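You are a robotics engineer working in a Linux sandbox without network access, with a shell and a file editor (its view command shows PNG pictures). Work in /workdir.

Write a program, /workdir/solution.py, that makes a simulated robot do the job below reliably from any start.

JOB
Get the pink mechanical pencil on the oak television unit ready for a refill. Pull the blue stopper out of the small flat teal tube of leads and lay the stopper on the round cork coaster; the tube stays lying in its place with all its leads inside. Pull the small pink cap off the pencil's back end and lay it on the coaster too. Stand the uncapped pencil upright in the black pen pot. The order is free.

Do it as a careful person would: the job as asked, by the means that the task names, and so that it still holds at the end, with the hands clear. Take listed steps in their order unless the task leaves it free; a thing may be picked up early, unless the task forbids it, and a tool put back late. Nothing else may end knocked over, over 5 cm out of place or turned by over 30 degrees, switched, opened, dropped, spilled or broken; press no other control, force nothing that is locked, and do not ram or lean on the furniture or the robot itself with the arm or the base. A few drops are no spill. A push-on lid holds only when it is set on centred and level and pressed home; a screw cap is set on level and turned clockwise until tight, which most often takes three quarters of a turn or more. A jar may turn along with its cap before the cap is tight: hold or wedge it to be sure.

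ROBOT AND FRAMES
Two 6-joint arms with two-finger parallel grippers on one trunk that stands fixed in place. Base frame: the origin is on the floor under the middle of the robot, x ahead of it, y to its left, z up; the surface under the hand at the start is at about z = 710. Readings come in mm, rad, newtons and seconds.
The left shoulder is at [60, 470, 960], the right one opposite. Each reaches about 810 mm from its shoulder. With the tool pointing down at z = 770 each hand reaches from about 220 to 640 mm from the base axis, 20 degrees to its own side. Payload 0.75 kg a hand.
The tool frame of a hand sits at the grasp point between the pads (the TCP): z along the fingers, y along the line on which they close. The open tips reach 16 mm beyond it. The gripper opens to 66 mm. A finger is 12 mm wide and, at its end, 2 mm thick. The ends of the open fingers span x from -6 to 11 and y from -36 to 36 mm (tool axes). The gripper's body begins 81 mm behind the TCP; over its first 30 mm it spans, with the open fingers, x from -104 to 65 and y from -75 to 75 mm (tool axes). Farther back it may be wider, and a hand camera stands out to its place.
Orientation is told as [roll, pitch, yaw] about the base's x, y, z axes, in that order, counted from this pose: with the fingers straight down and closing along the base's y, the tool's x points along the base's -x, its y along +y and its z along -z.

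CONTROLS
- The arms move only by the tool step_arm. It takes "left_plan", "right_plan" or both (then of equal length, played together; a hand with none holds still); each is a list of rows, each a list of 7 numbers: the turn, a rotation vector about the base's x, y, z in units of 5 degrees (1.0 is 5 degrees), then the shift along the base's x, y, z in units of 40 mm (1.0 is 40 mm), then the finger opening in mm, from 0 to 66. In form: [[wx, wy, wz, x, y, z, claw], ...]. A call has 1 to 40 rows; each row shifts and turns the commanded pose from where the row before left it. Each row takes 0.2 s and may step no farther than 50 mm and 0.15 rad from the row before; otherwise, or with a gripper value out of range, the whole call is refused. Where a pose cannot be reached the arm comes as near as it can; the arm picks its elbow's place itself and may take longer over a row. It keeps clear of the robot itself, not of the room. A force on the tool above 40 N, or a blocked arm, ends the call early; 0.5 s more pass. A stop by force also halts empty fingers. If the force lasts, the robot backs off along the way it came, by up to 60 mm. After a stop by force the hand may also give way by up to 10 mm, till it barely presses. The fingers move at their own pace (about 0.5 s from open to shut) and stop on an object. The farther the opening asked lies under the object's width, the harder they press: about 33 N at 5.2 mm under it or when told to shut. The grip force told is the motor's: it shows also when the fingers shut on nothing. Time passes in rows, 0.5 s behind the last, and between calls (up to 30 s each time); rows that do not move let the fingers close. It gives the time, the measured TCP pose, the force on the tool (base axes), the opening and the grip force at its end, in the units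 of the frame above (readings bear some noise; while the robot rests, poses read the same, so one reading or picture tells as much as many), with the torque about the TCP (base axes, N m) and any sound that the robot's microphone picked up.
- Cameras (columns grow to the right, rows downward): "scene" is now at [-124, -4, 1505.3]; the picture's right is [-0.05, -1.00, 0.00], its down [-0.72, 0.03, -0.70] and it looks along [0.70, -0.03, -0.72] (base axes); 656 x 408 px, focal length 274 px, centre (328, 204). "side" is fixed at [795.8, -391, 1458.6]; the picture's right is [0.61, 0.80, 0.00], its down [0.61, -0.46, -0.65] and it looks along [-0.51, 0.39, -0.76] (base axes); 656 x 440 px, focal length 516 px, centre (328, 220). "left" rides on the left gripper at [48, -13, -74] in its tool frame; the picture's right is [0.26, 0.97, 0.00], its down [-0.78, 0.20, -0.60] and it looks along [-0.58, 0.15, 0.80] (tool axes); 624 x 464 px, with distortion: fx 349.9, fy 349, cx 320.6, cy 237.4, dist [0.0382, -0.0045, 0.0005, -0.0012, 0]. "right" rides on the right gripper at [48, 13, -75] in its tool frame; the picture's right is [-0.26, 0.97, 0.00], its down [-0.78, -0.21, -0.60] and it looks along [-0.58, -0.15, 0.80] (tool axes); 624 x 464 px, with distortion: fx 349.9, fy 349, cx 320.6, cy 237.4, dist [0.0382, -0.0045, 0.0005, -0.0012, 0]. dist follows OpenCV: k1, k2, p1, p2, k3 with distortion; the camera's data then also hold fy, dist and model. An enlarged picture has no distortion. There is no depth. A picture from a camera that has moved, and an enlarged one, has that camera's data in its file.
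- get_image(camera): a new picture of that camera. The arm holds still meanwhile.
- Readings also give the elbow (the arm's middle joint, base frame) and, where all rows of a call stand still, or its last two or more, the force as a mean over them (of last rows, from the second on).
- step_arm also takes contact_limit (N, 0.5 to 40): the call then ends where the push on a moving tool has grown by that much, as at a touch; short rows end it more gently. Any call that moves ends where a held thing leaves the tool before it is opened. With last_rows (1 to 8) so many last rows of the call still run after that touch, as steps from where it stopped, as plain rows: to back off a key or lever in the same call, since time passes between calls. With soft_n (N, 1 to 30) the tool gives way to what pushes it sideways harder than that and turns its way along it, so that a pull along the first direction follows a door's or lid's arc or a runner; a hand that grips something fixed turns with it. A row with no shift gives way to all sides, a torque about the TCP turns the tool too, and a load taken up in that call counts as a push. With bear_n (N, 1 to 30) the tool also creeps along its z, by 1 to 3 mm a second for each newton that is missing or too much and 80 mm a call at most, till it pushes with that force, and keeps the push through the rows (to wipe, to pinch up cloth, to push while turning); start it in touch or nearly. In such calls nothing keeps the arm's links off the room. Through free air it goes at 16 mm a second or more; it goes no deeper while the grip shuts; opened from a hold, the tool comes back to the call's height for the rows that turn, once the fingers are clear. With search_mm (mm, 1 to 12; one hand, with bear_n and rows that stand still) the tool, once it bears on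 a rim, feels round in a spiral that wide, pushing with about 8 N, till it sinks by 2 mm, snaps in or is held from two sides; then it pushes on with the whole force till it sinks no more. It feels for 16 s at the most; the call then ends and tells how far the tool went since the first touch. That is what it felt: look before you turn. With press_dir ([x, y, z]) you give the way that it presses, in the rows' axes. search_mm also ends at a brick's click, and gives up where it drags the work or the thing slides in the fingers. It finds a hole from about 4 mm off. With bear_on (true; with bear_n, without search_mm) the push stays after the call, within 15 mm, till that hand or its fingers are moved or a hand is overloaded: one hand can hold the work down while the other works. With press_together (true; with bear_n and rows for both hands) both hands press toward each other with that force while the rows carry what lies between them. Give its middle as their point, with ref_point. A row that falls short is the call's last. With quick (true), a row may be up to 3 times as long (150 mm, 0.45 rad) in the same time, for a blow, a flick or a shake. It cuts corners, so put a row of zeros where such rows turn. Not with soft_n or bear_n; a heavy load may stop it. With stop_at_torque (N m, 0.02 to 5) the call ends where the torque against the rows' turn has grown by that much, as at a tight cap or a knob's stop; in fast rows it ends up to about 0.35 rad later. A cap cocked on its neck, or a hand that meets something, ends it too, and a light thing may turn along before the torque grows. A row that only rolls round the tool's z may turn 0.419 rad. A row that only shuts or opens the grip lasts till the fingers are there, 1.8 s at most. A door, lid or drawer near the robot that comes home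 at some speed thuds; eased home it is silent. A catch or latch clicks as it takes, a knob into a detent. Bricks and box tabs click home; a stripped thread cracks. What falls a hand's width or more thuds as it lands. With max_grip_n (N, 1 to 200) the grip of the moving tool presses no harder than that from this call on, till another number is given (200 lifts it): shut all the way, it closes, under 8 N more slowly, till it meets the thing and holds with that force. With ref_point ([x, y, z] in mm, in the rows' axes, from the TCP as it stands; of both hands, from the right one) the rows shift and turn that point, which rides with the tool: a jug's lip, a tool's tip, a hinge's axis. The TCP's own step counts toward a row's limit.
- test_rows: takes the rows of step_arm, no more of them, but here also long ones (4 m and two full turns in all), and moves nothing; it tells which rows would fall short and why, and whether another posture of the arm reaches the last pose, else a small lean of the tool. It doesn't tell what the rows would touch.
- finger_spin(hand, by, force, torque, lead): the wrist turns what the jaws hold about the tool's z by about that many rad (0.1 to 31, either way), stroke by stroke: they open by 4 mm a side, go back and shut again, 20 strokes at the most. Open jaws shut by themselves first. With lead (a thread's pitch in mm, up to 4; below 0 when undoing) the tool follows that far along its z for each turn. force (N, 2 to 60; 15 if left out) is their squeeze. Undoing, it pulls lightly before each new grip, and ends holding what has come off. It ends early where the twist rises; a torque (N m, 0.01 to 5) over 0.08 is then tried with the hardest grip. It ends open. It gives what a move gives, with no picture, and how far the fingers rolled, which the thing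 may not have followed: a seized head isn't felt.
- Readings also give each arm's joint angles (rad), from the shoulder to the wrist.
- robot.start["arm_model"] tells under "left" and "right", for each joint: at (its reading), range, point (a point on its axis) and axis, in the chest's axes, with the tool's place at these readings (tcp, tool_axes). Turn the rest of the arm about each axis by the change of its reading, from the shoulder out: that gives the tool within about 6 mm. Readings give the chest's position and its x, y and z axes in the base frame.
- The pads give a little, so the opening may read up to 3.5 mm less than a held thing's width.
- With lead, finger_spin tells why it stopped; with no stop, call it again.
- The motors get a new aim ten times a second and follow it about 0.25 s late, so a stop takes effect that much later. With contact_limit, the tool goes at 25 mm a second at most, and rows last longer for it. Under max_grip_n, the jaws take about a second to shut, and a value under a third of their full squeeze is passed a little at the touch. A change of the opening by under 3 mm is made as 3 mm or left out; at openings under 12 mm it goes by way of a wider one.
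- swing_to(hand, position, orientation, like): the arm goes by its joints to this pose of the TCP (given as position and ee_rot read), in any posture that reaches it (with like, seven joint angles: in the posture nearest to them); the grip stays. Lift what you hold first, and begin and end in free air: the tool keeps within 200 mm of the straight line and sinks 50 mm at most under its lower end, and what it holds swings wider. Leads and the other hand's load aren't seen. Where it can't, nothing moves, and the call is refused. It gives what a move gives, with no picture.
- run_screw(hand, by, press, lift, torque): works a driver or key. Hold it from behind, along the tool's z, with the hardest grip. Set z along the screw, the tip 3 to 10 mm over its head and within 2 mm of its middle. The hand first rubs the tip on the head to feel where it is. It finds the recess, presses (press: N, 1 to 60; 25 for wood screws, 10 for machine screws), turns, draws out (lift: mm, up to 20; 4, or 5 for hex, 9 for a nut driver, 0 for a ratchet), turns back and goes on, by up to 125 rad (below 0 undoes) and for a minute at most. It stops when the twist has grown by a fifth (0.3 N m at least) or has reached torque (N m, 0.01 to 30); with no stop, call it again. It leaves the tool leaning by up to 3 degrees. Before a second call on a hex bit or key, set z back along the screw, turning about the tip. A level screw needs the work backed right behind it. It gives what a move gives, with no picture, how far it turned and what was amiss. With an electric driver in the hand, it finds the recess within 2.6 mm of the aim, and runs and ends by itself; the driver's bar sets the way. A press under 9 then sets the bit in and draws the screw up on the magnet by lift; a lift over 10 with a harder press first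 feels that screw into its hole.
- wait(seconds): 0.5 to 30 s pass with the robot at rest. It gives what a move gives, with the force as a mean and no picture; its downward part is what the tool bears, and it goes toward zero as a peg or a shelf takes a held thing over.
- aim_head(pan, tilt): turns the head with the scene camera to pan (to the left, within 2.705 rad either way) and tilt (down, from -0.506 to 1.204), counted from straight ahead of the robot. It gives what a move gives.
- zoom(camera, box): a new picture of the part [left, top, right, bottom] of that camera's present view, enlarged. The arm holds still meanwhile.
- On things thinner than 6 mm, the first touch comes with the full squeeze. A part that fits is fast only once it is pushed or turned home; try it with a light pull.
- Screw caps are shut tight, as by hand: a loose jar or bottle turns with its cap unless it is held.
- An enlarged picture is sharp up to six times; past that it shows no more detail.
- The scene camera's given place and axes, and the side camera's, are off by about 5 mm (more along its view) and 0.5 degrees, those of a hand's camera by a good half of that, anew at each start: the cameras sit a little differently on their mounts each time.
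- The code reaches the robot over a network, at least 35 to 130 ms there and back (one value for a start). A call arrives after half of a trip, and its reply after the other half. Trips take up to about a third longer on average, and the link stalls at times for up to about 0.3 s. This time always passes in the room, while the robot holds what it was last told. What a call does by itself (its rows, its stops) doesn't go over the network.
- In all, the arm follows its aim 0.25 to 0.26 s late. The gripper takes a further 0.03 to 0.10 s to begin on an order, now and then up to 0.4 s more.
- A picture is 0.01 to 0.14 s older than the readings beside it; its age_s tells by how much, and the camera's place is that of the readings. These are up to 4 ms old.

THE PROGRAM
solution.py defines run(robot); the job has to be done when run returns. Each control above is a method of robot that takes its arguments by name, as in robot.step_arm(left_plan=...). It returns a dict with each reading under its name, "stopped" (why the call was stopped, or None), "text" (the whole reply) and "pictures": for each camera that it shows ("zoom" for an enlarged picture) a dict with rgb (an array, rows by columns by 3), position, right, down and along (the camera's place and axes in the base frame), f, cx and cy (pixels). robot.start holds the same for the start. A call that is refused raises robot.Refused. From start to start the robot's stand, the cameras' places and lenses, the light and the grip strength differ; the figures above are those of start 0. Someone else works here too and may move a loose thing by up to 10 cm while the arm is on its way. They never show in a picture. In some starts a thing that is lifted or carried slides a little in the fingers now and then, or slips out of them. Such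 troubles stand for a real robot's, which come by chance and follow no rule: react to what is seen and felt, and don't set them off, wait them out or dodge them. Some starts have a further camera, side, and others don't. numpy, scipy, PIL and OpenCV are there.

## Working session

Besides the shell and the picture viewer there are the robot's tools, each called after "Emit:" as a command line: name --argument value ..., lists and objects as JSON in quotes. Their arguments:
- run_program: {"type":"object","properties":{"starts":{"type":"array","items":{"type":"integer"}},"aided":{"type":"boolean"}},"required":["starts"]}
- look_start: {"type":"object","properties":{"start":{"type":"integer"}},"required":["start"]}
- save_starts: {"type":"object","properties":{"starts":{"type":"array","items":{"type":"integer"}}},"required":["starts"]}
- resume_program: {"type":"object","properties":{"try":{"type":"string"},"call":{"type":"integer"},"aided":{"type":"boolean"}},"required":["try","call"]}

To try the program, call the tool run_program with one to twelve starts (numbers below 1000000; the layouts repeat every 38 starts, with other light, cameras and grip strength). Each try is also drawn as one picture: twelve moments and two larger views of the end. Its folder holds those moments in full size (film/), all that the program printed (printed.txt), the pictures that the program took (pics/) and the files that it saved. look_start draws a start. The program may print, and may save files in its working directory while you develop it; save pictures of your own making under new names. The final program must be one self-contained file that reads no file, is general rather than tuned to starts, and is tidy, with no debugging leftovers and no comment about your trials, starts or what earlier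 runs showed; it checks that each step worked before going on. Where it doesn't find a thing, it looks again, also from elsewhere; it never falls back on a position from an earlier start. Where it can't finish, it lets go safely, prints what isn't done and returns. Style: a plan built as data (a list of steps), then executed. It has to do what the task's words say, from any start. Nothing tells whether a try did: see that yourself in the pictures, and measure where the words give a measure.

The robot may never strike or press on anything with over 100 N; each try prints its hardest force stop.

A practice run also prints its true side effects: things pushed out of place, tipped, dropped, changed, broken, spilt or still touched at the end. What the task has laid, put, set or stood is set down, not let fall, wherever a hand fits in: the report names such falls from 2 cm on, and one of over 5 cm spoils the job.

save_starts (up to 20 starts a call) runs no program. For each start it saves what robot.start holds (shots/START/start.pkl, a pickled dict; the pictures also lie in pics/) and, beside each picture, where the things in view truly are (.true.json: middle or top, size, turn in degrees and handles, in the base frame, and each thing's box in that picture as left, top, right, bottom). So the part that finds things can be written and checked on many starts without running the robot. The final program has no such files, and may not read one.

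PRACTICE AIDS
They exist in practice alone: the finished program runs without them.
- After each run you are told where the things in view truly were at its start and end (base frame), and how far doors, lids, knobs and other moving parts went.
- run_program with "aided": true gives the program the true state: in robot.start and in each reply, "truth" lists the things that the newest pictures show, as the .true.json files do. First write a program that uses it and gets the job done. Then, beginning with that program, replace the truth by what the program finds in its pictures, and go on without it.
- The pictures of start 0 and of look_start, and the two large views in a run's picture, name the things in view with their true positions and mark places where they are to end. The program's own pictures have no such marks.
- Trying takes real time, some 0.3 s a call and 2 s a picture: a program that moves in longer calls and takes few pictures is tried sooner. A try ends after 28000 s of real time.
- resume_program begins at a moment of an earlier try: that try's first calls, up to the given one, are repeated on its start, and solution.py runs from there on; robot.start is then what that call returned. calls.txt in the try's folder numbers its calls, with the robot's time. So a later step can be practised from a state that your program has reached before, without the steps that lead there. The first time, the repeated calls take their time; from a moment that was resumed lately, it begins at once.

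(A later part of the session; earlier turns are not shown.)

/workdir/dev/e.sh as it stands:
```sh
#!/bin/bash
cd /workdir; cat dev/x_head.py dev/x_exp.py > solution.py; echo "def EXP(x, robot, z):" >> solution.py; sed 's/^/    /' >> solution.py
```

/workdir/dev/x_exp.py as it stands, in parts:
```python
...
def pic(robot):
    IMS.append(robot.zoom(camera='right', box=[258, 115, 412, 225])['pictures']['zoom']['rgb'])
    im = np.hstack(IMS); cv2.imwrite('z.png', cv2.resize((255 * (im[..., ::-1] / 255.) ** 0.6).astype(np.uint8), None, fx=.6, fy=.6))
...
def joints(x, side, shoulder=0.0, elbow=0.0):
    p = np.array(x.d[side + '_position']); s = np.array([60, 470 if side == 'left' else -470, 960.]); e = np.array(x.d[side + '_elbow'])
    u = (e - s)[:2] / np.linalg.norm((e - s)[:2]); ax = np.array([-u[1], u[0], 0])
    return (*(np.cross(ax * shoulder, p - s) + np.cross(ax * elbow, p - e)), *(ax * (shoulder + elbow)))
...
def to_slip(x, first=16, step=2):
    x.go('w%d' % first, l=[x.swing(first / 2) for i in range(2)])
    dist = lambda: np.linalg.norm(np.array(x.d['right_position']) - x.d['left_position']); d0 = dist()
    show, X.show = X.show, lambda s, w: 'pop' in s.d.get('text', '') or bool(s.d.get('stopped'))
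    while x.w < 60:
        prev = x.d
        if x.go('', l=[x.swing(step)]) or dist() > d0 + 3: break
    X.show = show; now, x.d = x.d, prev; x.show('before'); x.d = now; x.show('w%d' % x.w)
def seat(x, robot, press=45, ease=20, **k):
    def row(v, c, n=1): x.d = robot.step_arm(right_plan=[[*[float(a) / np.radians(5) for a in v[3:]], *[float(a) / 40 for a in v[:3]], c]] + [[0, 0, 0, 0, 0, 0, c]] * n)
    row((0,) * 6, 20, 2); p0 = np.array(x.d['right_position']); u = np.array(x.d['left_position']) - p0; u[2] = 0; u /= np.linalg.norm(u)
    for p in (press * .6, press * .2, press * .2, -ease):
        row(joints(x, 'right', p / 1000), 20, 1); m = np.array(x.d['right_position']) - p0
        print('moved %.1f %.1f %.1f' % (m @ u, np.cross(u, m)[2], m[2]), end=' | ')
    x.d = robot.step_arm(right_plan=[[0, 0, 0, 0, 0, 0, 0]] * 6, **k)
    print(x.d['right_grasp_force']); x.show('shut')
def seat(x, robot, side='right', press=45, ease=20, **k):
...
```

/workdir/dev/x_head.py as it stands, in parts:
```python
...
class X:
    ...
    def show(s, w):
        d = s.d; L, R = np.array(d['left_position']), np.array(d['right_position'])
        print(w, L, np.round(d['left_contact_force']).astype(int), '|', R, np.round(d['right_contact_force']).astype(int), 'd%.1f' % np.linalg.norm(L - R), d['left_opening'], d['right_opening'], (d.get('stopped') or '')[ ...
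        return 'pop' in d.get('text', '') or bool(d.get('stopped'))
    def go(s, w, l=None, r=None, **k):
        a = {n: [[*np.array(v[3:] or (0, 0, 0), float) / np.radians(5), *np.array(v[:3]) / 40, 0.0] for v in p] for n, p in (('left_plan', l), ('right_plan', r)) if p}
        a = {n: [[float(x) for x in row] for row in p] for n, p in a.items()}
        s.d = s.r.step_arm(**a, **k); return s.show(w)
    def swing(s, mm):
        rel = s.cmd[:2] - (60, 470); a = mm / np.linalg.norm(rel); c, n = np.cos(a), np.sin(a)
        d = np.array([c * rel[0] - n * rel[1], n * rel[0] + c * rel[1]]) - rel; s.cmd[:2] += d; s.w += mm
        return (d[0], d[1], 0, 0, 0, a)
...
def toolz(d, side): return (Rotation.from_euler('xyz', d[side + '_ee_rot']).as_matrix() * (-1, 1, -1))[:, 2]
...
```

Emit:
resume_program --try "039_start52" --call 96

```text
start 52: the program ran to its end; ended at 170 s after 18 calls; force stops 0; side effects: lead tube was pushed out of place; lead tube is still touched; picture: runs/049_start52/film.png
truly, at the start (base frame, mm): lead tube middle [515.0, 120.0, 713.0], turned -90.0 degrees; pink pencil button middle [569.0, -129.0, 715.0], slid to -0.0 (shut 0.0, open 3.0); mechanical pencil middle [570.0, -61.0, 716.0], turned 0.0 degrees; pen pot middle [690.0, -150.0, 759.0], turned -90.0 degrees; lead tube cap middle [480.0, 120.0, 713.0], turned -90.0 degrees
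truly, at the end (base frame, mm): lead tube middle [462.0, 131.0, 714.0], turned -40.0 degrees; pink pencil button middle [569.0, -129.0, 715.0], slid to -0.0 (shut 0.0, open 3.0); mechanical pencil middle [570.0, -61.0, 716.0], turned 0.0 degrees; pen pot middle [690.0, -150.0, 759.0], turned -90.0 degrees; fine pencil lead middle [462.0, 127.0, 713.0], turned -40.0 degrees; fine pencil lead middle [459.0, 127.0, 713.0], turned -40.0 degrees; fine pencil lead middle [460.0, 126.0, 713.0], turned -40.0 degrees; lead tube cap middle [440.0, 105.0, 714.0], turned -40.0 degrees; fine pencil lead middle [460.0, 125.0, 713.0], turned -40.0 degrees; fine pencil lead middle [459.0, 126.0, 713.0], turned -40.0 degrees; fine pencil lead middle [460.0, 125.0, 713.0], turned -40.0 degrees; coaster middle [660.0, 50.0, 713.0], turned -90.0 degrees; book middle [492.0, 120.0, 487.0], turned -90.0 degrees; book middle [492.0, 84.0, 487.0], turned -90.0 degrees; book middle [492.0, 48.0, 487.0], turned -90.0 degrees; book middle [492.0, 12.0, 487.0], turned -90.0 degrees
truly, parts that move: pink pencil button slides from 0 (shut) to 3 (open) mm: -0 at the start, -0 to -0 on the way, -0 at the end
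start [464.9 129.3 726.3] [1 0 0] | [407.8  72.4 722.7] [ -4 -10   2] d80.7 11.1 11.1  
[42.7 46.9]
[-1.   0.7 -2.5] [-1.   0.6 -2.6] [-0.8  0.5 -2.6] 25.8
shut [464.7 130.  723.6] [ 8 -4  8] | [407.8  72.9 723.1] [-2 -6  2] d80.6 11.1 11.1  
[-0.1 -0.3 -1.7] [-0.1 -0.3 -1.8] [-0.2 -0.4 -1.8] 25.8
shut [464.8 129.9 723.3] [ 5 -1  8] | [407.8  72.5 721.4] [-2 -2 10] d80.9 11.1 11.1  
w24 [464.9 131.8 723.5] [-12  -4   7] | [408.4  73.4 721.8] [ 0 -2  6] d81.3 11.1 11.1  
before [466.7 134.1 723.1] [ -8 -15   6] | [410.7  73.7 722.6] [3 1 4] d82.4 11.1 11.1  
w48 [475.7 146.6 723. ] [-11   0  10] | [409.1  73.9 721.4] [-2 -1  3] d98.6 11.2 0.0  
e0 [484.  157.3 723.1] [ 1 -1  0] | [408.8  73.9 721.2] [ -7 -12   4] d112.3 11.1 0.0 stopped in row 1 (right hand): the held thing left the tool; the comma
```

```bash
cd /workdir && dev/e.sh <<'E'
for side in ('left', 'right'):
    x.d = robot.step_arm(**{side + '_plan': [[0, 0, 0, 0, 0, 0, 50]] * 3})
    x.d = robot.step_arm(**{side + '_plan': [[0, 0, 0, 0, 0, 0, 0]] * 4}); x.show(side); print(x.d[side + '_grasp_force'])
to_slip(x, 24, 4)
if 'pop' not in x.d['text'] and not x.d['stopped']:
    for i in range(10):
        if x.go('e%d' % i, r=[joints(x, 'right', .003, .005)]): break
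E
```

```text
(no output)
```

Emit:
resume_program --try "039_start52" --call 96

```text
start 52: the program ran to its end; ended at 165 s after 13 calls; force stops 0; side effects: lead tube was pushed out of place; lead tube is still touched; picture: runs/050_start52/film.png
truly, at the start (base frame, mm): lead tube middle [515.0, 120.0, 713.0], turned -90.0 degrees; pink pencil button middle [569.0, -129.0, 715.0], slid to -0.0 (shut 0.0, open 3.0); mechanical pencil middle [570.0, -61.0, 716.0], turned 0.0 degrees; pen pot middle [690.0, -150.0, 759.0], turned -90.0 degrees; lead tube cap middle [480.0, 120.0, 713.0], turned -90.0 degrees
truly, at the end (base frame, mm): lead tube middle [470.0, 138.0, 713.0], turned -40.0 degrees; pink pencil button middle [569.0, -129.0, 715.0], slid to -0.0 (shut 0.0, open 3.0); mechanical pencil middle [570.0, -61.0, 716.0], turned 0.0 degrees; pen pot middle [690.0, -150.0, 759.0], turned -90.0 degrees; fine pencil lead middle [472.0, 138.0, 712.0], turned -40.0 degrees; fine pencil lead middle [469.0, 141.0, 712.0], turned -40.0 degrees; fine pencil lead middle [470.0, 139.0, 712.0], turned -40.0 degrees; fine pencil lead middle [470.0, 137.0, 712.0], turned -40.0 degrees; fine pencil lead middle [468.0, 138.0, 712.0], turned -40.0 degrees; fine pencil lead middle [468.0, 136.0, 712.0], turned -40.0 degrees; lead tube cap middle [449.0, 112.0, 713.0], turned -40.0 degrees; coaster middle [660.0, 50.0, 713.0], turned -90.0 degrees; book middle [492.0, 120.0, 487.0], turned -90.0 degrees; book middle [492.0, 84.0, 487.0], turned -90.0 degrees; book middle [492.0, 48.0, 487.0], turned -90.0 degrees; book middle [492.0, 12.0, 487.0], turned -90.0 degrees
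truly, parts that move: pink pencil button slides from 0 (shut) to 3 (open) mm: -0 at the start, -0 to -0 on the way, -0 at the end
start [464.9 129.3 726.3] [1 0 0] | [407.8  72.4 722.7] [ -4 -10   2] d80.7 11.1 11.1  
[42.7 46.9]
left [465.3 129.7 726.3] [-4  2  0] | [407.8  72.7 722.9] [ 3  7 -1] d81.0 11.1 11.1  
25.9
right [465.4 129.4 726.4] [-2  1  1] | [408.1  72.5 723.1] [ -4 -10   1] d80.8 11.1 11.1  
25.9
w24 [465.9 130.7 726.5] [  2 -14   0] | [409.3  72.7 724.2] [ 0 -4  0] d81.1 11.1 11.1  
before [469.5 135.9 727.6] [-14 -12   2] | [412.9  74.7 727.1] [ 7  8 -3] d83.4 11.2 11.1  
w52 [472.4 139.5 727.5] [ -2 -18   1] | [413.   74.8 727.4] [ 8  8 -3] d87.8 11.2 10.9  
e0 [493.6 167.8 725.7] [-1  0  1] | [409.5  75.4 726.3] [-3 -2  0] d124.9 11.1 0.0 stopped in row 1 (right hand): the held thing left the tool; the comma
```

```bash
cd /workdir && dev/e.sh <<'E'
seat(x, robot, 'left')
seat(x, robot)
x.go('w24', l=[x.swing(12) for i in range(2)])
u = np.array(x.d['left_position']) - x.d['right_position']; u[2] = 0; u /= np.linalg.norm(u)
tip = toolz(x.d, 'right') * 14
for i in range(3):
    w = u * np.radians(4)
    x.go('roll', r=[(*(-np.cross(w, tip)), *w)])
while x.w < 56:
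    if x.go('w%d' % (x.w + 4), l=[x.swing(4)]): break
else:
    for i in range(6):
        if x.go('e%d' % i, r=[joints(x, 'right', .003, .005)]): break
E
```

```text
(no output)
```

Emit:
resume_program --try "039_start52" --call 96

```text
start 52: the program ran to its end; ended at 172 s after 21 calls; force stops 0; side effects: lead tube was pushed out of place; lead tube is still touched; picture: runs/051_start52/film.png
truly, at the start (base frame, mm): lead tube middle [515.0, 120.0, 713.0], turned -90.0 degrees; pink pencil button middle [569.0, -129.0, 715.0], slid to -0.0 (shut 0.0, open 3.0); mechanical pencil middle [570.0, -61.0, 716.0], turned 0.0 degrees; pen pot middle [690.0, -150.0, 759.0], turned -90.0 degrees; lead tube cap middle [480.0, 120.0, 713.0], turned -90.0 degrees
truly, at the end (base frame, mm): lead tube middle [463.0, 133.0, 714.0], turned -41.0 degrees; pink pencil button middle [569.0, -129.0, 715.0], slid to -0.0 (shut 0.0, open 3.0); mechanical pencil middle [570.0, -61.0, 716.0], turned 0.0 degrees; pen pot middle [690.0, -150.0, 759.0], turned -90.0 degrees; fine pencil lead middle [464.0, 129.0, 713.0], turned -41.0 degrees; fine pencil lead middle [460.0, 129.0, 713.0], turned -41.0 degrees; fine pencil lead middle [461.0, 128.0, 713.0], turned -41.0 degrees; fine pencil lead middle [462.0, 127.0, 713.0], turned -41.0 degrees; lead tube cap middle [441.0, 107.0, 713.0], turned -41.0 degrees; fine pencil lead middle [460.0, 128.0, 713.0], turned -41.0 degrees; fine pencil lead middle [461.0, 127.0, 713.0], turned -41.0 degrees; coaster middle [660.0, 50.0, 713.0], turned -90.0 degrees; book middle [492.0, 120.0, 487.0], turned -90.0 degrees; book middle [492.0, 84.0, 487.0], turned -90.0 degrees; book middle [492.0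, 48.0, 487.0], turned -90.0 degrees; book middle [492.0, 12.0, 487.0], turned -90.0 degrees
truly, parts that move: pink pencil button slides from 0 (shut) to 3 (open) mm: -0 at the start, -0 to -0 on the way, -0 at the end
start [464.9 129.3 726.3] [1 0 0] | [407.8  72.4 722.7] [ -4 -10   2] d80.7 11.1 11.1  
[42.7 46.9]
[-1.   0.7 -2.5] [-1.   0.6 -2.6] [-0.8  0.5 -2.6] 25.8
shut [464.7 130.  723.6] [ 8 -4  8] | [407.8  72.9 723.1] [-2 -6  2] d80.6 11.1 11.1  
[-0.1 -0.3 -1.7] [-0.1 -0.3 -1.8] [-0.2 -0.4 -1.8] 25.8
shut [464.8 129.9 723.3] [ 5 -1  8] | [407.8  72.5 721.4] [-2 -2 10] d80.9 11.1 11.1  
w24 [464.9 131.8 723.5] [-12  -4   7] | [408.4  73.4 721.8] [ 0 -2  6] d81.3 11.1 11.1  
roll [466.9 134.5 723.1] [-9 -4  9] | [409.7  75.4 721. ] [10 17  3] d82.3 11.2 11.1  
roll [467.2 134.8 723.1] [-9 -3  8] | [409.4  75.4 720.6] [12 19  3] d82.9 11.2 11.1  
roll [467.4 135.  723. ] [-7 -3  7] | [408.7  75.5 720.4] [13 21  2] d83.6 11.1 11.1  
w28 [467.7 135.1 723.1] [ -1 -10   6] | [408.8  75.6 720.5] [13 21 -1] d83.8 11.2 11.1  
w32 [467.8 135.2 723. ] [ -2 -12   7] | [409.   75.5 720.5] [12 20  0] d83.8 11.1 11.1  
w36 [467.8 135.2 722.9] [-12  -8   7] | [409.   75.4 720.4] [12 19  1] d83.9 11.1 11.1  
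w40 [468.1 135.6 723.3] [-10 -11   6] | [409.8  75.  720.7] [12 18  0] d84.1 11.2 11.1  
w44 [468.1 135.7 723.2] [-10 -14   6] | [410.   74.9 720.7] [12 18  0] d84.1 11.2 11.1  
w48 [474.1 143.9 722.9] [-13   0  11] | [409.7  73.8 719. ] [2 8 3] d95.3 11.4 0.0  
w52 [485.4 159.  723.4] [-1 -1  0] | [409.5  73.7 718.9] [ -7 -10   3] d114.3 11.1 0.0 stopped in row 1 (right hand): the held thing left the tool; the comma
```

```bash
cd /workdir && python3 - <<'E'
import glob,re,collections
num=lambda s:[float(x) for x in re.findall(r'-?\d+\.?\d*',s)]
D=collections.defaultdict(list)
for f in sorted(glob.glob('runs/*/trace.txt')):
    L=open(f).read().split('\n'); run,s=f.split('/')[1].split('_start')
    for i,l in enumerate(L):
        if ' PULL ' in l:
            c=[x for x in L[:i] if 'claw r' in x][-1]; o=num(c[c.index('->'):])
            e=[x for x in L[i:] if 'heard: pop' in x or 'TROUBLE' in x]
            if not e: continue
            e=e[0]; n=4*(int(e.split()[0][1:])-int(l.split()[0][1:]))
            D[int(s)].append('%s:%s g%.0f %s%d'%(run,'T' if 'lead' in l else 'P',o[1],'pop' if 'pop' in e else 'slip' if 'left the' in e else 'F' if 'force' in e else 'NO',n))
for s in sorted(D): print(s,' | '.join(D[s]))
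E
```

```text
0 010:T g33 pop28
2 010:T g33 F36 | 010:T g33 F40
6 010:P g33 pop20
40 011:T g33 pop32 | 011:P g33 pop28 | 013:T g33 pop36 | 013:P g33 pop28
41 011:T g24 pop40 | 011:P g24 pop28
42 011:T g33 NO84 | 011:T g33 NO88 | 011:T g33 NO88 | 011:T g33 NO88 | 011:P g33 pop24 | 013:T g33 NO80 | 013:T g32 NO80 | 013:T g33 NO80 | 013:T g33 NO80 | 013:T g33 NO80 | 013:P g33 pop20 | 029:T g33 F60 | 029:T g33 F60 | 029:T g33 NO100 | 029:P g33 pop20 | 039:T g33 pop64
43 011:T g32 NO80 | 011:T g33 NO84 | 011:T g34 pop36 | 013:T g33 pop36 | 013:P g32 pop28
44 011:T g33 pop36 | 011:P g34 pop20 | 013:T g31 slip4 | 013:T g33 pop36 | 013:P g33 pop20
45 011:T g26 pop44 | 011:P g26 pop24
48 013:T g33 pop40 | 013:P g33 pop16
49 013:T g33 pop36 | 013:P g33 pop28
50 029:T g33 pop48 | 029:P g33 pop16
51 029:T g22 pop36 | 029:P g21 pop24
52 029:T g26 slip56 | 029:T g26 slip52 | 029:T g26 slip52 | 039:T g26 slip52
53 029:T g32 pop40 | 029:P g33 pop24
54 029:T g33 pop40 | 029:P g33 pop20
55 029:T g30 F60 | 029:T g30 F60 | 029:T g30 F60 | 039:T g30 F72
56 029:T g33 pop40 | 029:P g34 pop32
57 029:T g34 F60 | 029:T g33 F60 | 029:P g33 pop28 | 039:T g33 F64
58 029:T g32 F60 | 029:T g33 F60 | 029:T g33 F60 | 039:T g33 F60
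59 029:T g25 pop32 | 029:P g25 pop24
60 029:T g30 F60 | 029:T g30 slip96 | 029:T g30 slip64 | 029:P g30 pop36 | 039:T g30 pop76
```

```bash
cd /workdir && dev/e.sh <<'E'
x.d = robot.step_arm(right_plan=[[0, 0, 0, 0, 0, 0, 24]] * 3)
p0 = np.array(x.d['left_position'])
for i in range(20):
    if x.d['left_position'][2] > p0[2] + 9: break
    v = joints(x, 'left', -.008 if i < 3 else -.004); x.cmd += v[:3]
    x.d = robot.step_arm(left_plan=[[*[float(a) / np.radians(5) for a in v[3:]], *[float(a) / 40 for a in v[:3]], 0], [0] * 7])
v = np.array(x.d['left_position']) - p0; print(v)
lat = np.array([.707, -.707, 0]); c = -(v @ lat) * lat * 2.2; x.cmd += c
x.go('lat', l=[tuple(c), (0, 0, 0)])
x.go('in', l=[x.swing(-7.5), (0, 0, 0)]); x.w = 0
x.d = robot.step_arm(right_plan=[[0, 0, 0, 0, 0, 0, 0]] * 6, max_grip_n=10); x.show('shut'); print(x.d['right_grasp_force'])
pic(robot)
to_slip(x)
E
```

```text
(no output)
```

Emit:
resume_program --try "039_start52" --call 96

```text
start 52: the program ran to its end; ended at 174 s after 23 calls; force stops 0; side effects: lead tube was pushed out of place; lead tube is still touched; picture: runs/052_start52/film.png
truly, at the start (base frame, mm): lead tube middle [515.0, 120.0, 713.0], turned -90.0 degrees; pink pencil button middle [569.0, -129.0, 715.0], slid to -0.0 (shut 0.0, open 3.0); mechanical pencil middle [570.0, -61.0, 716.0], turned 0.0 degrees; pen pot middle [690.0, -150.0, 759.0], turned -90.0 degrees; lead tube cap middle [480.0, 120.0, 713.0], turned -90.0 degrees
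truly, at the end (base frame, mm): lead tube middle [454.0, 125.0, 726.0], turned -41.0 degrees; pink pencil button middle [569.0, -129.0, 715.0], slid to -0.0 (shut 0.0, open 3.0); mechanical pencil middle [570.0, -61.0, 716.0], turned 0.0 degrees; pen pot middle [690.0, -150.0, 759.0], turned -90.0 degrees; lead tube cap middle [432.0, 99.0, 725.0], turned -41.0 degrees; fine pencil lead middle [457.0, 124.0, 725.0], turned -41.0 degrees; fine pencil lead middle [454.0, 127.0, 725.0], turned -41.0 degrees; fine pencil lead middle [454.0, 125.0, 725.0], turned -41.0 degrees; fine pencil lead middle [455.0, 123.0, 725.0], turned -41.0 degrees; fine pencil lead middle [452.0, 124.0, 725.0], turned -41.0 degrees; fine pencil lead middle [453.0, 122.0, 725.0], turned -41.0 degrees; coaster middle [660.0, 50.0, 713.0], turned -90.0 degrees; book middle [492.0, 84.0, 487.0], turned -90.0 degrees; book middle [492.0, 48.0, 487.0], turned -90.0 degrees; book middle [492.0, 120.0, 487.0], turned -90.0 degrees; book middle [492.0, 12.0, 487.0], turned -90.0 degrees
truly, parts that move: pink pencil button slides from 0 (shut) to 3 (open) mm: -0 at the start, -0 to -0 on the way, -0 at the end
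start [464.9 129.3 726.3] [1 0 0] | [407.8  72.4 722.7] [ -4 -10   2] d80.7 11.1 11.1  
[42.7 46.9]
[ 4.8 -2.9  9.3]
lat [460.4 132.9 737.3] [ 21 -14 -10] | [407.6  72.8 723. ] [0 0 0] d81.3 11.1 24.1  
in [457.7 129.2 737.5] [ 18 -10  -8] | [407.6  72.8 723. ] [1 1 0] d76.8 11.1 24.1  
shut [457.9 128.7 738.3] [ 15 -10  -9] | [405.5  74.4 723.1] [-2 -4  2] d77.0 11.1 11.4  
11.5
w16 [458.6 128.8 738.8] [ 14 -17 -10] | [406.3  74.2 723.2] [1 3 0] d77.2 11.1 11.4  
before [460.4 130.5 740.6] [  3 -16  -6] | [408.4  74.9 725.5] [ 4  4 -2] d77.6 11.1 11.4  
w32 [475.7 150.6 739.8] [ 8 -4 -1] | [406.5  74.  724.5] [ -7 -14   2] d104.4 11.1 0.0 stopped in row 1 (right hand): the held thing left the tool; the comma
```

```bash
cd /workdir && sed -i 's/max_grip_n=10)/max_grip_n=16)/' solution.py && tail -5 solution.py
```

```text
    x.go('lat', l=[tuple(c), (0, 0, 0)])
    x.go('in', l=[x.swing(-7.5), (0, 0, 0)]); x.w = 0
    x.d = robot.step_arm(right_plan=[[0, 0, 0, 0, 0, 0, 0]] * 6, max_grip_n=16); x.show('shut'); print(x.d['right_grasp_force'])
    pic(robot)
    to_slip(x)
```

Emit:
resume_program --try "039_start52" --call 96

```text
start 52: the program ran to its end; ended at 177 s after 28 calls; force stops 0; side effects: lead tube was pushed out of place; lead tube is still touched; picture: runs/053_start52/film.png
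truly, at the start (base frame, mm): lead tube middle [515.0, 120.0, 713.0], turned -90.0 degrees; pink pencil button middle [569.0, -129.0, 715.0], slid to -0.0 (shut 0.0, open 3.0); mechanical pencil middle [570.0, -61.0, 716.0], turned 0.0 degrees; pen pot middle [690.0, -150.0, 759.0], turned -90.0 degrees; lead tube cap middle [480.0, 120.0, 713.0], turned -90.0 degrees
truly, at the end (base frame, mm): lead tube middle [446.0, 113.0, 729.0], turned -42.0 degrees; pink pencil button middle [569.0, -129.0, 715.0], slid to -0.0 (shut 0.0, open 3.0); mechanical pencil middle [570.0, -61.0, 716.0], turned 0.0 degrees; pen pot middle [690.0, -150.0, 759.0], turned -90.0 degrees; lead tube cap middle [423.0, 88.0, 729.0], turned -42.0 degrees; fine pencil lead middle [448.0, 113.0, 728.0], turned -42.0 degrees; fine pencil lead middle [445.0, 116.0, 728.0], turned -42.0 degrees; fine pencil lead middle [445.0, 114.0, 728.0], turned -42.0 degrees; fine pencil lead middle [446.0, 112.0, 728.0], turned -42.0 degrees; fine pencil lead middle [443.0, 113.0, 728.0], turned -42.0 degrees; fine pencil lead middle [444.0, 111.0, 728.0], turned -42.0 degrees; coaster middle [660.0, 50.0, 713.0], turned -90.0 degrees; book middle [492.0, 84.0, 487.0], turned -90.0 degrees; book middle [492.0, 48.0, 487.0], turned -90.0 degrees; book middle [492.0, 120.0, 487.0], turned -90.0 degrees; book middle [492.0, 12.0, 487.0], turned -90.0 degrees
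truly, parts that move: pink pencil button slides from 0 (shut) to 3 (open) mm: -0 at the start, -0 to -0 on the way, -0 at the end
start [464.9 129.3 726.3] [1 0 0] | [407.8  72.4 722.7] [ -4 -10   2] d80.7 11.1 11.1  
[42.7 46.9]
[ 4.8 -2.9  9.3]
lat [460.4 132.9 737.3] [ 21 -14 -10] | [407.6  72.8 723. ] [0 0 0] d81.3 11.1 24.1  
in [457.7 129.2 737.5] [ 18 -10  -8] | [407.6  72.8 723. ] [1 1 0] d76.8 11.1 24.1  
shut [457.7 128.5 738.3] [ 14 -10  -9] | [405.4  74.3 722.9] [-2 -2  1] d76.9 11.1 11.4  
15.4
w16 [458.5 128.9 738.7] [ 14 -18 -10] | [406.3  74.4 723.1] [ 0 -1  1] d77.1 11.1 11.4  
before [461.9 132.  742. ] [ -6 -16  -6] | [410.3  75.8 727.3] [ 8 10 -4] d77.7 11.1 11.4  
w42 [466.8 138.8 741.9] [-6 -8 -5] | [410.6  76.3 727.6] [ 6  8 -4] d85.3 11.1 11.6
```

```bash
cd /workdir && sed -i 's/, max_grip_n=16)/)/; s/to_slip(x)$/to_slip(x, 32, 4)/' solution.py && cat >> solution.py <<'E'
    if 'pop' not in x.d['text'] and not x.d['stopped']:
        for i in range(8):
            if x.go('e%d' % i, r=[joints(x, 'right', .008, .005)]): break
E
```

```text
(no output)
```

Emit:
resume_program --try "039_start52" --call 96

```text
start 52: the program ran to its end; ended at 174 s after 24 calls; force stops 0; side effects: lead tube was pushed out of place; lead tube is still touched; lead tube/cap is still touched; picture: runs/054_start52/film.png
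truly, at the start (base frame, mm): lead tube middle [515.0, 120.0, 713.0], turned -90.0 degrees; pink pencil button middle [569.0, -129.0, 715.0], slid to -0.0 (shut 0.0, open 3.0); mechanical pencil middle [570.0, -61.0, 716.0], turned 0.0 degrees; pen pot middle [690.0, -150.0, 759.0], turned -90.0 degrees; lead tube cap middle [480.0, 120.0, 713.0], turned -90.0 degrees
truly, at the end (base frame, mm): lead tube middle [438.0, 104.0, 724.0], turned -43.0 degrees; pink pencil button middle [569.0, -129.0, 715.0], slid to -0.0 (shut 0.0, open 3.0); mechanical pencil middle [570.0, -61.0, 716.0], turned 0.0 degrees; pen pot middle [690.0, -150.0, 759.0], turned -90.0 degrees; lead tube cap middle [415.0, 79.0, 722.0], turned -43.0 degrees; fine pencil lead middle [437.0, 103.0, 723.0], turned -43.0 degrees; fine pencil lead middle [436.0, 105.0, 723.0], turned -43.0 degrees; fine pencil lead middle [439.0, 104.0, 723.0], turned -43.0 degrees; fine pencil lead middle [438.0, 106.0, 723.0], turned -43.0 degrees; fine pencil lead middle [438.0, 108.0, 723.0], turned -43.0 degrees; fine pencil lead middle [441.0, 105.0, 723.0], turned -43.0 degrees; coaster middle [660.0, 50.0, 713.0], turned -90.0 degrees; book middle [492.0, 84.0, 487.0], turned -90.0 degrees; book middle [492.0, 48.0, 487.0], turned -90.0 degrees; book middle [492.0, 120.0, 487.0], turned -90.0 degrees; book middle [492.0, 12.0, 487.0], turned -90.0 degrees
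truly, parts that move: pink pencil button slides from 0 (shut) to 3 (open) mm: -0 at the start, -0 to -0 on the way, -0 at the end
start [464.9 129.3 726.3] [1 0 0] | [407.8  72.4 722.7] [ -4 -10   2] d80.7 11.1 11.1  
[42.7 46.9]
[ 4.8 -2.9  9.3]
lat [460.4 132.9 737.3] [ 21 -14 -10] | [407.6  72.8 723. ] [0 0 0] d81.3 11.1 24.1  
in [457.7 129.2 737.5] [ 18 -10  -8] | [407.6  72.8 723. ] [1 1 0] d76.8 11.1 24.1  
shut [458.2 128.8 738.4] [ 15 -10  -9] | [406.1  74.2 723.2] [ 5 12  1] d77.0 11.1 11.3  
25.9
w32 [460.1 130.7 740.1] [  8 -21  -9] | [408.3  75.1 724.3] [6 9 0] d77.6 11.1 11.3  
before [461.4 132.3 740.8] [ -7 -18  -5] | [409.7  75.8 725.9] [ 6  9 -4] d78.0 11.1 11.3  
w48 [463.7 134.9 741.5] [ -6 -18  -7] | [410.2  76.  726.4] [ 7 11 -3] d81.0 11.4 11.3  
e0 [464.  135.2 741.7] [ -4 -18  -7] | [410.1  76.  726.6] [ 6  8 -1] d81.5 11.1 11.3  
e1 [464.6 135.7 741.8] [ -1 -19  -7] | [410.9  76.8 727.1] [11 18  0] d81.0 11.1 11.3  
e2 [464.7 135.9 741.9] [ -1 -20  -6] | [410.9  76.8 727.1] [13 21  1] d81.3 11.1 11.3  
e3 [464.8 136.  742. ] [ -1 -20  -8] | [410.8  76.6 726.6] [11 18  4] d81.7 11.1 11.3  
e4 [484.9 163.9 740.2] [ 8 -6 -1] | [408.3  73.4 721.2] [ -6 -11   3] d120.1 0.0 11.3 stopped in row 1 (left hand): the held thing left the tool; the comman
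```

```bash
cd /workdir && cat >> dev/x_exp.py <<'E'
def lrow(x, robot, v, c, n=1):
    x.cmd += v[:3]; v = (*v, 0, 0, 0)[:6]
    x.d = robot.step_arm(left_plan=[[*[float(a) / np.radians(5) for a in v[3:]], *[float(a) / 40 for a in v[:3]], c]] + [[0, 0, 0, 0, 0, 0, c]] * n)
def deep(x, robot, h=9, back=7.5):
    x.d = robot.step_arm(right_plan=[[0, 0, 0, 0, 0, 0, 24]] * 3)
    p0 = np.array(x.d['left_position']); c0 = x.cmd.copy(); s = 0
    for i in range(20):
        if x.d['left_position'][2] > p0[2] + h: break
        a = -.008 if i < 3 else -.004; s += a; lrow(x, robot, joints(x, 'left', a), 0)
    v = np.array(x.d['left_position']) - p0; print(v, s)
    lat = np.array([.707, -.707, 0]); c = -(v @ lat) * lat * 2.2; lrow(x, robot, c, 0)
    x.go('in', l=[x.swing(-back), (0, 0, 0)]); x.w = 0
    x.d = robot.step_arm(right_plan=[[0, 0, 0, 0, 0, 0, 0]] * 6); x.show('shut')
    lrow(x, robot, (0, 0, 0), 22, 2); lrow(x, robot, -c, 22); lrow(x, robot, x.swing(-3), 22); x.w = 0
    for a in (-s * .6, -s * .4, .02, .015, -.02): lrow(x, robot, joints(x, 'left', a), 22)
    x.show('down'); lrow(x, robot, (0, 0, 0), 0, 5); x.show('shut')
E
dev/e.sh <<'E'
deep(x, robot)
pic(robot)
to_slip(x, 32, 4)
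if 'pop' not in x.d['text'] and not x.d['stopped']:
    for i in range(10):
        if x.go('e%d' % i, r=[joints(x, 'right', .008, .005)]): break
E
```

```text
(no output)
```

Emit:
resume_program --try "039_start52" --call 96

```text
start 52: the program ran to its end; ended at 185 s after 35 calls; force stops 0; side effects: lead tube was pushed out of place; lead tube is still touched; lead tube/cap is still touched; picture: runs/055_start52/film.png
truly, at the start (base frame, mm): lead tube middle [515.0, 120.0, 713.0], turned -90.0 degrees; pink pencil button middle [569.0, -129.0, 715.0], slid to -0.0 (shut 0.0, open 3.0); mechanical pencil middle [570.0, -61.0, 716.0], turned 0.0 degrees; pen pot middle [690.0, -150.0, 759.0], turned -90.0 degrees; lead tube cap middle [480.0, 120.0, 713.0], turned -90.0 degrees
truly, at the end (base frame, mm): lead tube middle [436.0, 102.0, 718.0], turned -44.0 degrees; pink pencil button middle [569.0, -129.0, 715.0], slid to -0.0 (shut 0.0, open 3.0); mechanical pencil middle [570.0, -61.0, 716.0], turned 0.0 degrees; pen pot middle [690.0, -150.0, 759.0], turned -90.0 degrees; lead tube cap middle [413.0, 78.0, 722.0], turned -44.0 degrees; fine pencil lead middle [434.0, 100.0, 717.0], turned -43.0 degrees; fine pencil lead middle [434.0, 103.0, 717.0], turned -43.0 degrees; fine pencil lead middle [436.0, 101.0, 717.0], turned -43.0 degrees; fine pencil lead middle [436.0, 103.0, 717.0], turned -43.0 degrees; fine pencil lead middle [435.0, 105.0, 717.0], turned -43.0 degrees; fine pencil lead middle [439.0, 102.0, 717.0], turned -43.0 degrees; coaster middle [660.0, 50.0, 713.0], turned -90.0 degrees; book middle [492.0, 120.0, 487.0], turned -90.0 degrees; book middle [492.0, 84.0, 487.0], turned -90.0 degrees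; book middle [492.0, 48.0, 487.0], turned -90.0 degrees; book middle [492.0, 12.0, 487.0], turned -90.0 degrees
truly, parts that move: pink pencil button slides from 0 (shut) to 3 (open) mm: -0 at the start, -0 to -0 on the way, -0 at the end
start [464.9 129.3 726.3] [1 0 0] | [407.8  72.4 722.7] [ -4 -10   2] d80.7 11.1 11.1  
[42.7 46.9]
[ 4.8 -2.9  9.3] -0.048000000000000015
in [457.7 129.2 737.5] [ 18 -10  -8] | [407.6  72.8 723. ] [1 1 0] d76.8 11.1 24.1  
shut [458.2 128.8 738.4] [ 15 -10  -9] | [406.1  74.2 723.2] [ 5 12  1] d77.0 11.1 11.3  
down [461.5 119.3 730.4] [-3  4 10] | [404.8  74.  722.1] [-2 -1  0] d73.0 22.0 11.2  
shut [461.4 119.5 727.7] [ 4 -3  4] | [405.9  72.9 722.2] [-1 -1  0] d72.7 0.0 11.2  
w32 [477.2 143.6 724.6] [-16   8   4] | [405.9  73.  722.2] [0 0 0] d100.4 0.0 11.2  
before [477.2 143.6 724.6] [-16   8   4] | [405.9  73.  722.2] [0 0 0] d100.4 0.0 11.2  
w36 [479.4 146.2 724.1] [-7  3  4] | [406.   72.9 722.2] [-1 -1  0] d103.7 0.0 11.2  
e0 [479.6 146.7 723.9] [-1  1  3] | [406.   72.8 722.1] [0 2 3] d104.3 0.0 11.2  
e1 [479.6 146.8 723.7] [-1  0  3] | [406.7  72.6 721.9] [1 4 5] d104.0 0.0 11.2  
e2 [479.6 146.9 723.6] [-2  1  4] | [406.7  72.3 721.5] [5 9 7] d104.3 0.0 11.3  
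e3 [479.6 147.  723.4] [-3  0  4] | [406.7  72.2 721.5] [ 5  9 10] d104.5 0.0 11.3  
e4 [479.8 147.2 723.6] [-1  0  4] | [406.7  72.2 721.4] [ 2  5 14] d104.8 0.0 11.2  
e5 [479.9 147.2 723.5] [-3  1  5] | [406.8  72.2 721.4] [-2 -4 16] d104.8 0.0 11.2  
e6 [479.9 147.2 723.5] [-2  1  5] | [406.8  72.1 721.5] [-1 -3 21] d104.8 0.0 11.2  
e7 [479.9 147.2 723.5] [-2  0  4] | [406.9  72.1 721.5] [ -3 -10  24] d104.8 0.0 11.2  
e8 [479.9 147.2 723.5] [-1 -1  4] | [406.9  72.2 721.6] [ 2  0 27] d104.7 0.0 11.2  
e9 [480.  147.2 723.4] [-1  1  5] | [407.1  72.1 721.5] [ -4 -10  32] d104.7 0.0 11.2
```

```bash
cd /workdir && python3 - <<'E'
s=open('dev/x_exp.py').read()
i=s.index("    lrow(x, robot, (0, 0, 0), 22, 2)")
s=s[:i]+'''    lrow(x, robot, (0, 0, 0), 44, 3); g = np.array(x.d['left_position']); n = 0
    while x.d['left_position'][2] > p0[2] - 1 and n < 25:
        n += 1; lrow(x, robot, joints(x, 'left', .006), 44); e = (g - x.d['left_position']) @ lat
        if abs(e) > 1: lrow(x, robot, joints(x, 'left', 0, -.003 * np.sign(e)), 44)
    lrow(x, robot, joints(x, 'left', -.015), 44)
    x.show('down'); lrow(x, robot, (0, 0, 0), 20, 1); lrow(x, robot, (0, 0, 0), 0, 5); x.show('shut')
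'''
open('dev/x_exp.py','w').write(s)
E
dev/e.sh <<'E'
deep(x, robot)
pic(robot)
if x.d['left_opening'] > 5:
  to_slip(x, 32, 4)
  if 'pop' not in x.d['text'] and not x.d['stopped']:
    for i in range(10):
        if x.go('e%d' % i, r=[joints(x, 'right', .008, .005)]): break
E
```

```text
(no output)
```

Emit:
resume_program --try "039_start52" --call 96

```text
start 52: the program ran to its end; ended at 197 s after 47 calls; force stops 0; side effects: lead tube was pushed out of place; lead tube is still touched; lead tube/cap is still touched; picture: runs/056_start52/film.png
truly, at the start (base frame, mm): lead tube middle [515.0, 120.0, 713.0], turned -90.0 degrees; pink pencil button middle [569.0, -129.0, 715.0], slid to -0.0 (shut 0.0, open 3.0); mechanical pencil middle [570.0, -61.0, 716.0], turned 0.0 degrees; pen pot middle [690.0, -150.0, 759.0], turned -90.0 degrees; lead tube cap middle [480.0, 120.0, 713.0], turned -90.0 degrees
truly, at the end (base frame, mm): lead tube middle [436.0, 108.0, 725.0], turned -41.0 degrees; pink pencil button middle [569.0, -129.0, 715.0], slid to -0.0 (shut 0.0, open 3.0); mechanical pencil middle [570.0, -61.0, 716.0], turned 0.0 degrees; pen pot middle [690.0, -150.0, 759.0], turned -90.0 degrees; lead tube cap middle [414.0, 82.0, 722.0], turned -42.0 degrees; fine pencil lead middle [435.0, 106.0, 724.0], turned -41.0 degrees; fine pencil lead middle [439.0, 108.0, 724.0], turned -40.0 degrees; fine pencil lead middle [436.0, 111.0, 724.0], turned -41.0 degrees; fine pencil lead middle [435.0, 108.0, 724.0], turned -41.0 degrees; fine pencil lead middle [437.0, 109.0, 724.0], turned -41.0 degrees; fine pencil lead middle [437.0, 107.0, 724.0], turned -40.0 degrees; coaster middle [660.0, 50.0, 713.0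], turned -90.0 degrees; book middle [492.0, 120.0, 487.0], turned -90.0 degrees; book middle [492.0, 84.0, 487.0], turned -90.0 degrees; book middle [492.0, 48.0, 487.0], turned -90.0 degrees; book middle [492.0, 12.0, 487.0], turned -90.0 degrees
truly, parts that move: pink pencil button slides from 0 (shut) to 3 (open) mm: -0 at the start, -0 to -0 on the way, -0 at the end
start [464.9 129.3 726.3] [1 0 0] | [407.8  72.4 722.7] [ -4 -10   2] d80.7 11.1 11.1  
[42.7 46.9]
[ 4.8 -2.9  9.3] -0.048000000000000015
in [457.7 129.2 737.5] [ 18 -11  -8] | [407.6  72.8 723. ] [1 1 0] d76.8 11.1 24.1  
shut [458.  128.7 738.4] [ 17 -11  -9] | [406.1  74.2 723.2] [ 5 12  1] d76.8 11.1 11.3  
down [452.4 131.4 724.5] [ 2 -1 -1] | [407.   73.  722.6] [-2 -1  0] d74.0 43.9 11.3  
shut [453.8 130.  726.3] [-12   7   0] | [402.6  76.  722.7] [-2 -1  0] d74.5 11.1 11.3  
w32 [456.5 131.2 727.6] [  1 -18  -2] | [406.   76.4 724.5] [ 2  6 -1] d74.6 11.1 11.3  
before [458.9 133.3 728.1] [ -6 -18   0] | [407.8  77.2 726.5] [ 6  8 -4] d75.9 11.1 11.3  
w48 [461.  136.2 728.2] [ -6 -18   0] | [408.   77.5 727. ] [ 6  9 -3] d79.1 11.4 11.3  
e0 [461.7 137.  728.1] [ -6 -18   0] | [408.7  77.8 727.5] [ 9 16 -2] d79.5 11.1 11.3  
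e1 [461.9 137.3 728.1] [ -6 -17  -2] | [408.7  78.  727.6] [ 6 10  0] d79.7 11.1 11.3  
e2 [461.9 137.5 728.1] [ -6 -18  -2] | [408.8  77.7 727.2] [14 24  2] d80.0 11.1 11.3  
e3 [461.9 137.7 728. ] [ -6 -17  -2] | [408.1  76.8 724.1] [ 8 11  4] d81.4 11.2 11.4  
e4 [461.9 137.8 727.9] [ -7 -18  -1] | [407.6  75.6 721.4] [13 21  6] d82.8 11.1 11.2  
e5 [461.9 137.9 727.9] [ -7 -17  -1] | [407.6  75.6 721.5] [14 24  8] d82.9 11.1 11.2  
e6 [461.9 138.1 727.8] [ -7 -17  -1] | [407.7  75.6 721.4] [12 25 11] d83.0 11.1 11.2  
e7 [461.9 138.2 727.7] [ -7 -17  -1] | [407.8  75.6 721.4] [10 17 15] d83.0 11.1 11.2  
e8 [461.8 138.2 727.7] [ -8 -15  -1] | [407.9  75.6 721.4] [ 6 10 19] d82.8 11.1 11.2  
e9 [461.7 138.1 727.8] [-15 -12  -2] | [407.9  75.6 721.4] [ 2 -2 25] d82.7 11.1 11.2
```

```bash
cd /workdir && dev/e.sh <<'E'
seat(x, robot, 'left', max_grip_n=19)
seat(x, robot, max_grip_n=19)
x.go('w32', l=[x.swing(16) for i in range(2)])
while x.w < 56:
    if x.go('w%d' % (x.w + 3), l=[x.swing(3)]): break
print(x.d['left_grasp_force'], x.d['right_grasp_force'])
E
```

```text
(no output)
```

Emit:
resume_program --try "039_start52" --call 96

```text
start 52: the program ran to its end; ended at 167 s after 13 calls; force stops 0; side effects: lead tube was pushed out of place; lead tube is still touched; picture: runs/057_start52/film.png
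truly, at the start (base frame, mm): lead tube middle [515.0, 120.0, 713.0], turned -90.0 degrees; pink pencil button middle [569.0, -129.0, 715.0], slid to -0.0 (shut 0.0, open 3.0); mechanical pencil middle [570.0, -61.0, 716.0], turned 0.0 degrees; pen pot middle [690.0, -150.0, 759.0], turned -90.0 degrees; lead tube cap middle [480.0, 120.0, 713.0], turned -90.0 degrees
truly, at the end (base frame, mm): lead tube middle [454.0, 120.0, 714.0], turned -42.0 degrees; pink pencil button middle [569.0, -129.0, 715.0], slid to -0.0 (shut 0.0, open 3.0); mechanical pencil middle [570.0, -61.0, 716.0], turned 0.0 degrees; pen pot middle [690.0, -150.0, 759.0], turned -90.0 degrees; lead tube cap middle [431.0, 95.0, 713.0], turned -42.0 degrees; fine pencil lead middle [455.0, 117.0, 713.0], turned -42.0 degrees; fine pencil lead middle [452.0, 119.0, 713.0], turned -42.0 degrees; fine pencil lead middle [452.0, 117.0, 713.0], turned -42.0 degrees; fine pencil lead middle [453.0, 115.0, 713.0], turned -42.0 degrees; fine pencil lead middle [450.0, 116.0, 713.0], turned -42.0 degrees; fine pencil lead middle [451.0, 114.0, 713.0], turned -42.0 degrees; coaster middle [660.0, 50.0, 713.0], turned -90.0 degrees; book middle [492.0, 120.0, 487.0], turned -90.0 degrees; book middle [492.0, 84.0, 487.0], turned -90.0 degrees; book middle [492.0, 48.0, 487.0], turned -90.0 degrees; book middle [492.0, 12.0, 487.0], turned -90.0 degrees
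truly, parts that move: pink pencil button slides from 0 (shut) to 3 (open) mm: -0 at the start, -0 to -0 on the way, -0 at the end
start [464.9 129.3 726.3] [1 0 0] | [407.8  72.4 722.7] [ -4 -10   2] d80.7 11.1 11.1  
[42.7 46.9]
[-1.2  0.4 -2.5] [-1.   0.2 -2.6] [-1.2  0.5 -2.5] 16.4
shut [464.4 130.  723.6] [10 -4  8] | [407.5  73.2 723.1] [-2 -5  2] d80.4 11.3 11.1  
[ 0.3 -0.1 -1.5] [ 0.4  0.  -1.5] [ 0.4  0.  -1.5] 17.7
shut [464.4 130.2 723.5] [ 6 -2  8] | [406.8  73.7 721.4] [ -6 -10   8] d80.7 11.3 11.2  
w32 [464.6 131.7 723.2] [-9 -9  6] | [408.4  73.1 721.9] [-1 -6  6] d81.2 11.3 11.2  
w35 [465.8 133.  723.1] [ -8 -11   5] | [409.   73.3 722.1] [ 0 -6  5] d82.4 11.3 11.4  
w38 [475.9 145.5 723.2] [1 0 2] | [406.7  74.5 721.3] [-2 -4  2] d99.2 11.3 0.0 stopped in row 1 (right hand): the held thing left the tool; the comma 
16.2 20.3
```

```bash
cd /workdir && dev/e.sh <<'E'
x.go('w52', l=[x.swing(6.5) for i in range(8)])
x.go('lead', r=[joints(x, 'right', .018, 0)])
for i in range(10):
    if x.go('e%d' % i, r=[joints(x, 'right', .002, .005)]): break
E
```

```text
(no output)
```

Emit:
resume_program --try "039_start57" --call 97

```text
start 57: the program ran to its end; ended at 160 s after 7 calls; force stops 0; side effects: lead tube was pushed out of place; lead tube is still touched; lead tube/cap is still touched; picture: runs/058_start57/film.png
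truly, at the start (base frame, mm): lead tube middle [465.0, 120.0, 713.0], turned -90.0 degrees; pink pencil button middle [519.0, -129.0, 715.0], slid to -0.0 (shut 0.0, open 3.0); mechanical pencil middle [520.0, -61.0, 716.0], turned 0.0 degrees; pen pot middle [640.0, -150.0, 759.0], turned -90.0 degrees; lead tube cap middle [430.0, 120.0, 713.0], turned -90.0 degrees; pencil cap middle [519.0, -133.0, 715.0], turned 0.0 degrees; coaster middle [610.0, 50.0, 713.0], turned -90.0 degrees
truly, at the end (base frame, mm): lead tube middle [468.0, 145.0, 713.0], turned -43.0 degrees; mechanical pencil middle [520.0, -61.0, 716.0], turned 0.0 degrees; pen pot middle [640.0, -150.0, 759.0], turned -90.0 degrees; lead tube cap middle [413.0, 85.0, 713.0], turned -47.0 degrees; fine pencil lead middle [465.0, 141.0, 712.0], turned -43.0 degrees; fine pencil lead middle [465.0, 139.0, 712.0], turned -44.0 degrees; fine pencil lead middle [463.0, 140.0, 712.0], turned -44.0 degrees; fine pencil lead middle [463.0, 138.0, 712.0], turned -43.0 degrees; coaster middle [610.0, 50.0, 713.0], turned -90.0 degrees; book middle [442.0, 84.0, 487.0], turned -90.0 degrees; book middle [442.0, 48.0, 487.0], turned -90.0 degrees; book middle [442.0, 120.0, 487.0], turned -90.0 degrees; book middle [442.0, 12.0, 487.0], turned -90.0 degrees; book middle [442.0, -24.0, 487.0], turned -90.0 degrees; notebook middle [453.0, 289.0, 402.0], turned -90.0 degrees; paper sheet middle [780.0, -54.0, 710.0], its own corners [[671.0, 91.0, 710.0], [679.0, -206.0, 710.0], [888.0, -200.0, 710.0], [881.0, 97.0, 710.0]], 100% lying open
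truly, parts that move: pink pencil button slides from 0 (shut) to 3 (open) mm: -0 at the start, -0 to -0 on the way, -0 at the end
start [464.1 131.7 727.9] [ 1 -1 -1] | [409.5  66.  725. ] [-3 -5  2] d85.5 11.0 10.8  
[38.9 37. ]
w52 [469.4 136.6 730.8] [ -4 -20   1] | [416.9  67.5 729.5] [ 9  7 -4] d86.8 11.0 10.8  
lead [470.1 137.6 730.6] [ -6 -19   1] | [418.4  67.7 730.4] [12 14  0] d86.9 11.0 10.8  
e0 [470.3 138.  730.6] [ -8 -18   1] | [418.6  68.  730.6] [11 13 -2] d87.0 11.0 10.8  
e1 [470.2 138.1 730.5] [ -8 -18   1] | [418.7  67.9 730.1] [20 30 -3] d87.1 11.0 10.8  
e2 [470.2 138.1 730.5] [ -9 -18   0] | [418.7  67.8 730. ] [18 22 -1] d87.1 11.0 10.8  
e3 [470.  138.  730.4] [ -9 -19   1] | [418.4  67.9 729.7] [13 16  0] d87.0 11.0 10.8  
e4 [493.7 172.  727.9] [-6  2  1] | [413.5  63.9 724.2] [ 8 12  5] d134.7 11.0 10.8  POP
```

```bash
cd /workdir && dev/e.sh <<'E'
x.go('w52', l=[x.swing(6.5) for i in range(8)])
x.go('lead', r=[joints(x, 'right', .026, 0)])
for i in range(10):
    if x.go('e%d' % i, r=[joints(x, 'right', .002, .006)]): break
E
```

```text
(no output)
```

Emit:
resume_program --try "039_start58" --call 96

```text
start 58: the program ran to its end; ended at 159 s after 7 calls; force stops 0; side effects: lead tube was pushed out of place; lead tube is still touched; picture: runs/059_start58/film.png
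truly, at the start (base frame, mm): lead tube middle [415.0, 120.0, 713.0], turned -90.0 degrees; pink pencil button middle [469.0, -129.0, 715.0], slid to -0.0 (shut 0.0, open 3.0); mechanical pencil middle [470.0, -61.0, 716.0], turned 0.0 degrees; pen pot middle [590.0, -150.0, 759.0], turned -90.0 degrees; lead tube cap middle [380.0, 120.0, 713.0], turned -90.0 degrees; fine pencil lead middle [414.0, 119.0, 712.0], turned -90.0 degrees; fine pencil lead middle [416.0, 118.0, 712.0], turned -90.0 degrees; coaster middle [560.0, 50.0, 713.0], turned -90.0 degrees
truly, at the end (base frame, mm): lead tube middle [450.0, 151.0, 714.0], turned -44.0 degrees; mechanical pencil middle [470.0, -61.0, 716.0], turned 0.0 degrees; pen pot middle [590.0, -150.0, 759.0], turned -90.0 degrees; lead tube cap middle [427.0, 127.0, 713.0], turned -44.0 degrees; coaster middle [560.0, 50.0, 713.0], turned -90.0 degrees; paper sheet middle [730.0, -55.0, 710.0], its own corners [[621.0, 91.0, 710.0], [628.0, -206.0, 710.0], [838.0, -200.0, 710.0], [831.0, 97.0, 710.0]], 100% lying open
truly, parts that move: pink pencil button slides from 0 (shut) to 3 (open) mm: -0 at the start, -0 to -0 on the way, -0 at the end
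start [443.6 139.1 721.6] [1 0 1] | [377.6  94.  723.4] [ 0 -3  0] d80.0 11.1 10.8  
[40.4 44. ]
w52 [449.4 145.  724.9] [-23 -11   5] | [385.2  96.5 729.1] [ 8  7 -3] d80.6 11.1 10.8  
lead [450.5 146.2 725.2] [-23 -10   6] | [386.4  96.9 729.6] [6 1 5] d81.0 11.1 10.8  
e0 [450.9 146.6 725.2] [-23 -11   4] | [386.9  97.1 729.5] [12 15  2] d81.0 11.1 10.8  
e1 [451.  146.5 725.2] [-22 -11   4] | [386.6  96.5 728.4] [13 16  1] d81.6 11.1 11.1  
e2 [451.  146.4 725.2] [-21 -12   5] | [386.3  95.6 727.1] [12 11  4] d82.3 11.1 11.1  
e3 [465.  164.9 723.4] [-10   4   6] | [382.6  93.3 723.3] [ 9 14  9] d109.2 11.1 1.6  
e4 [473.9 177.6 722.7] [ 3 -1  0] | [382.   93.2 723.3] [-2 -5  1] d124.8 11.1 0.0 stopped in row 1 (right hand): the held thing left the tool; the comma
```

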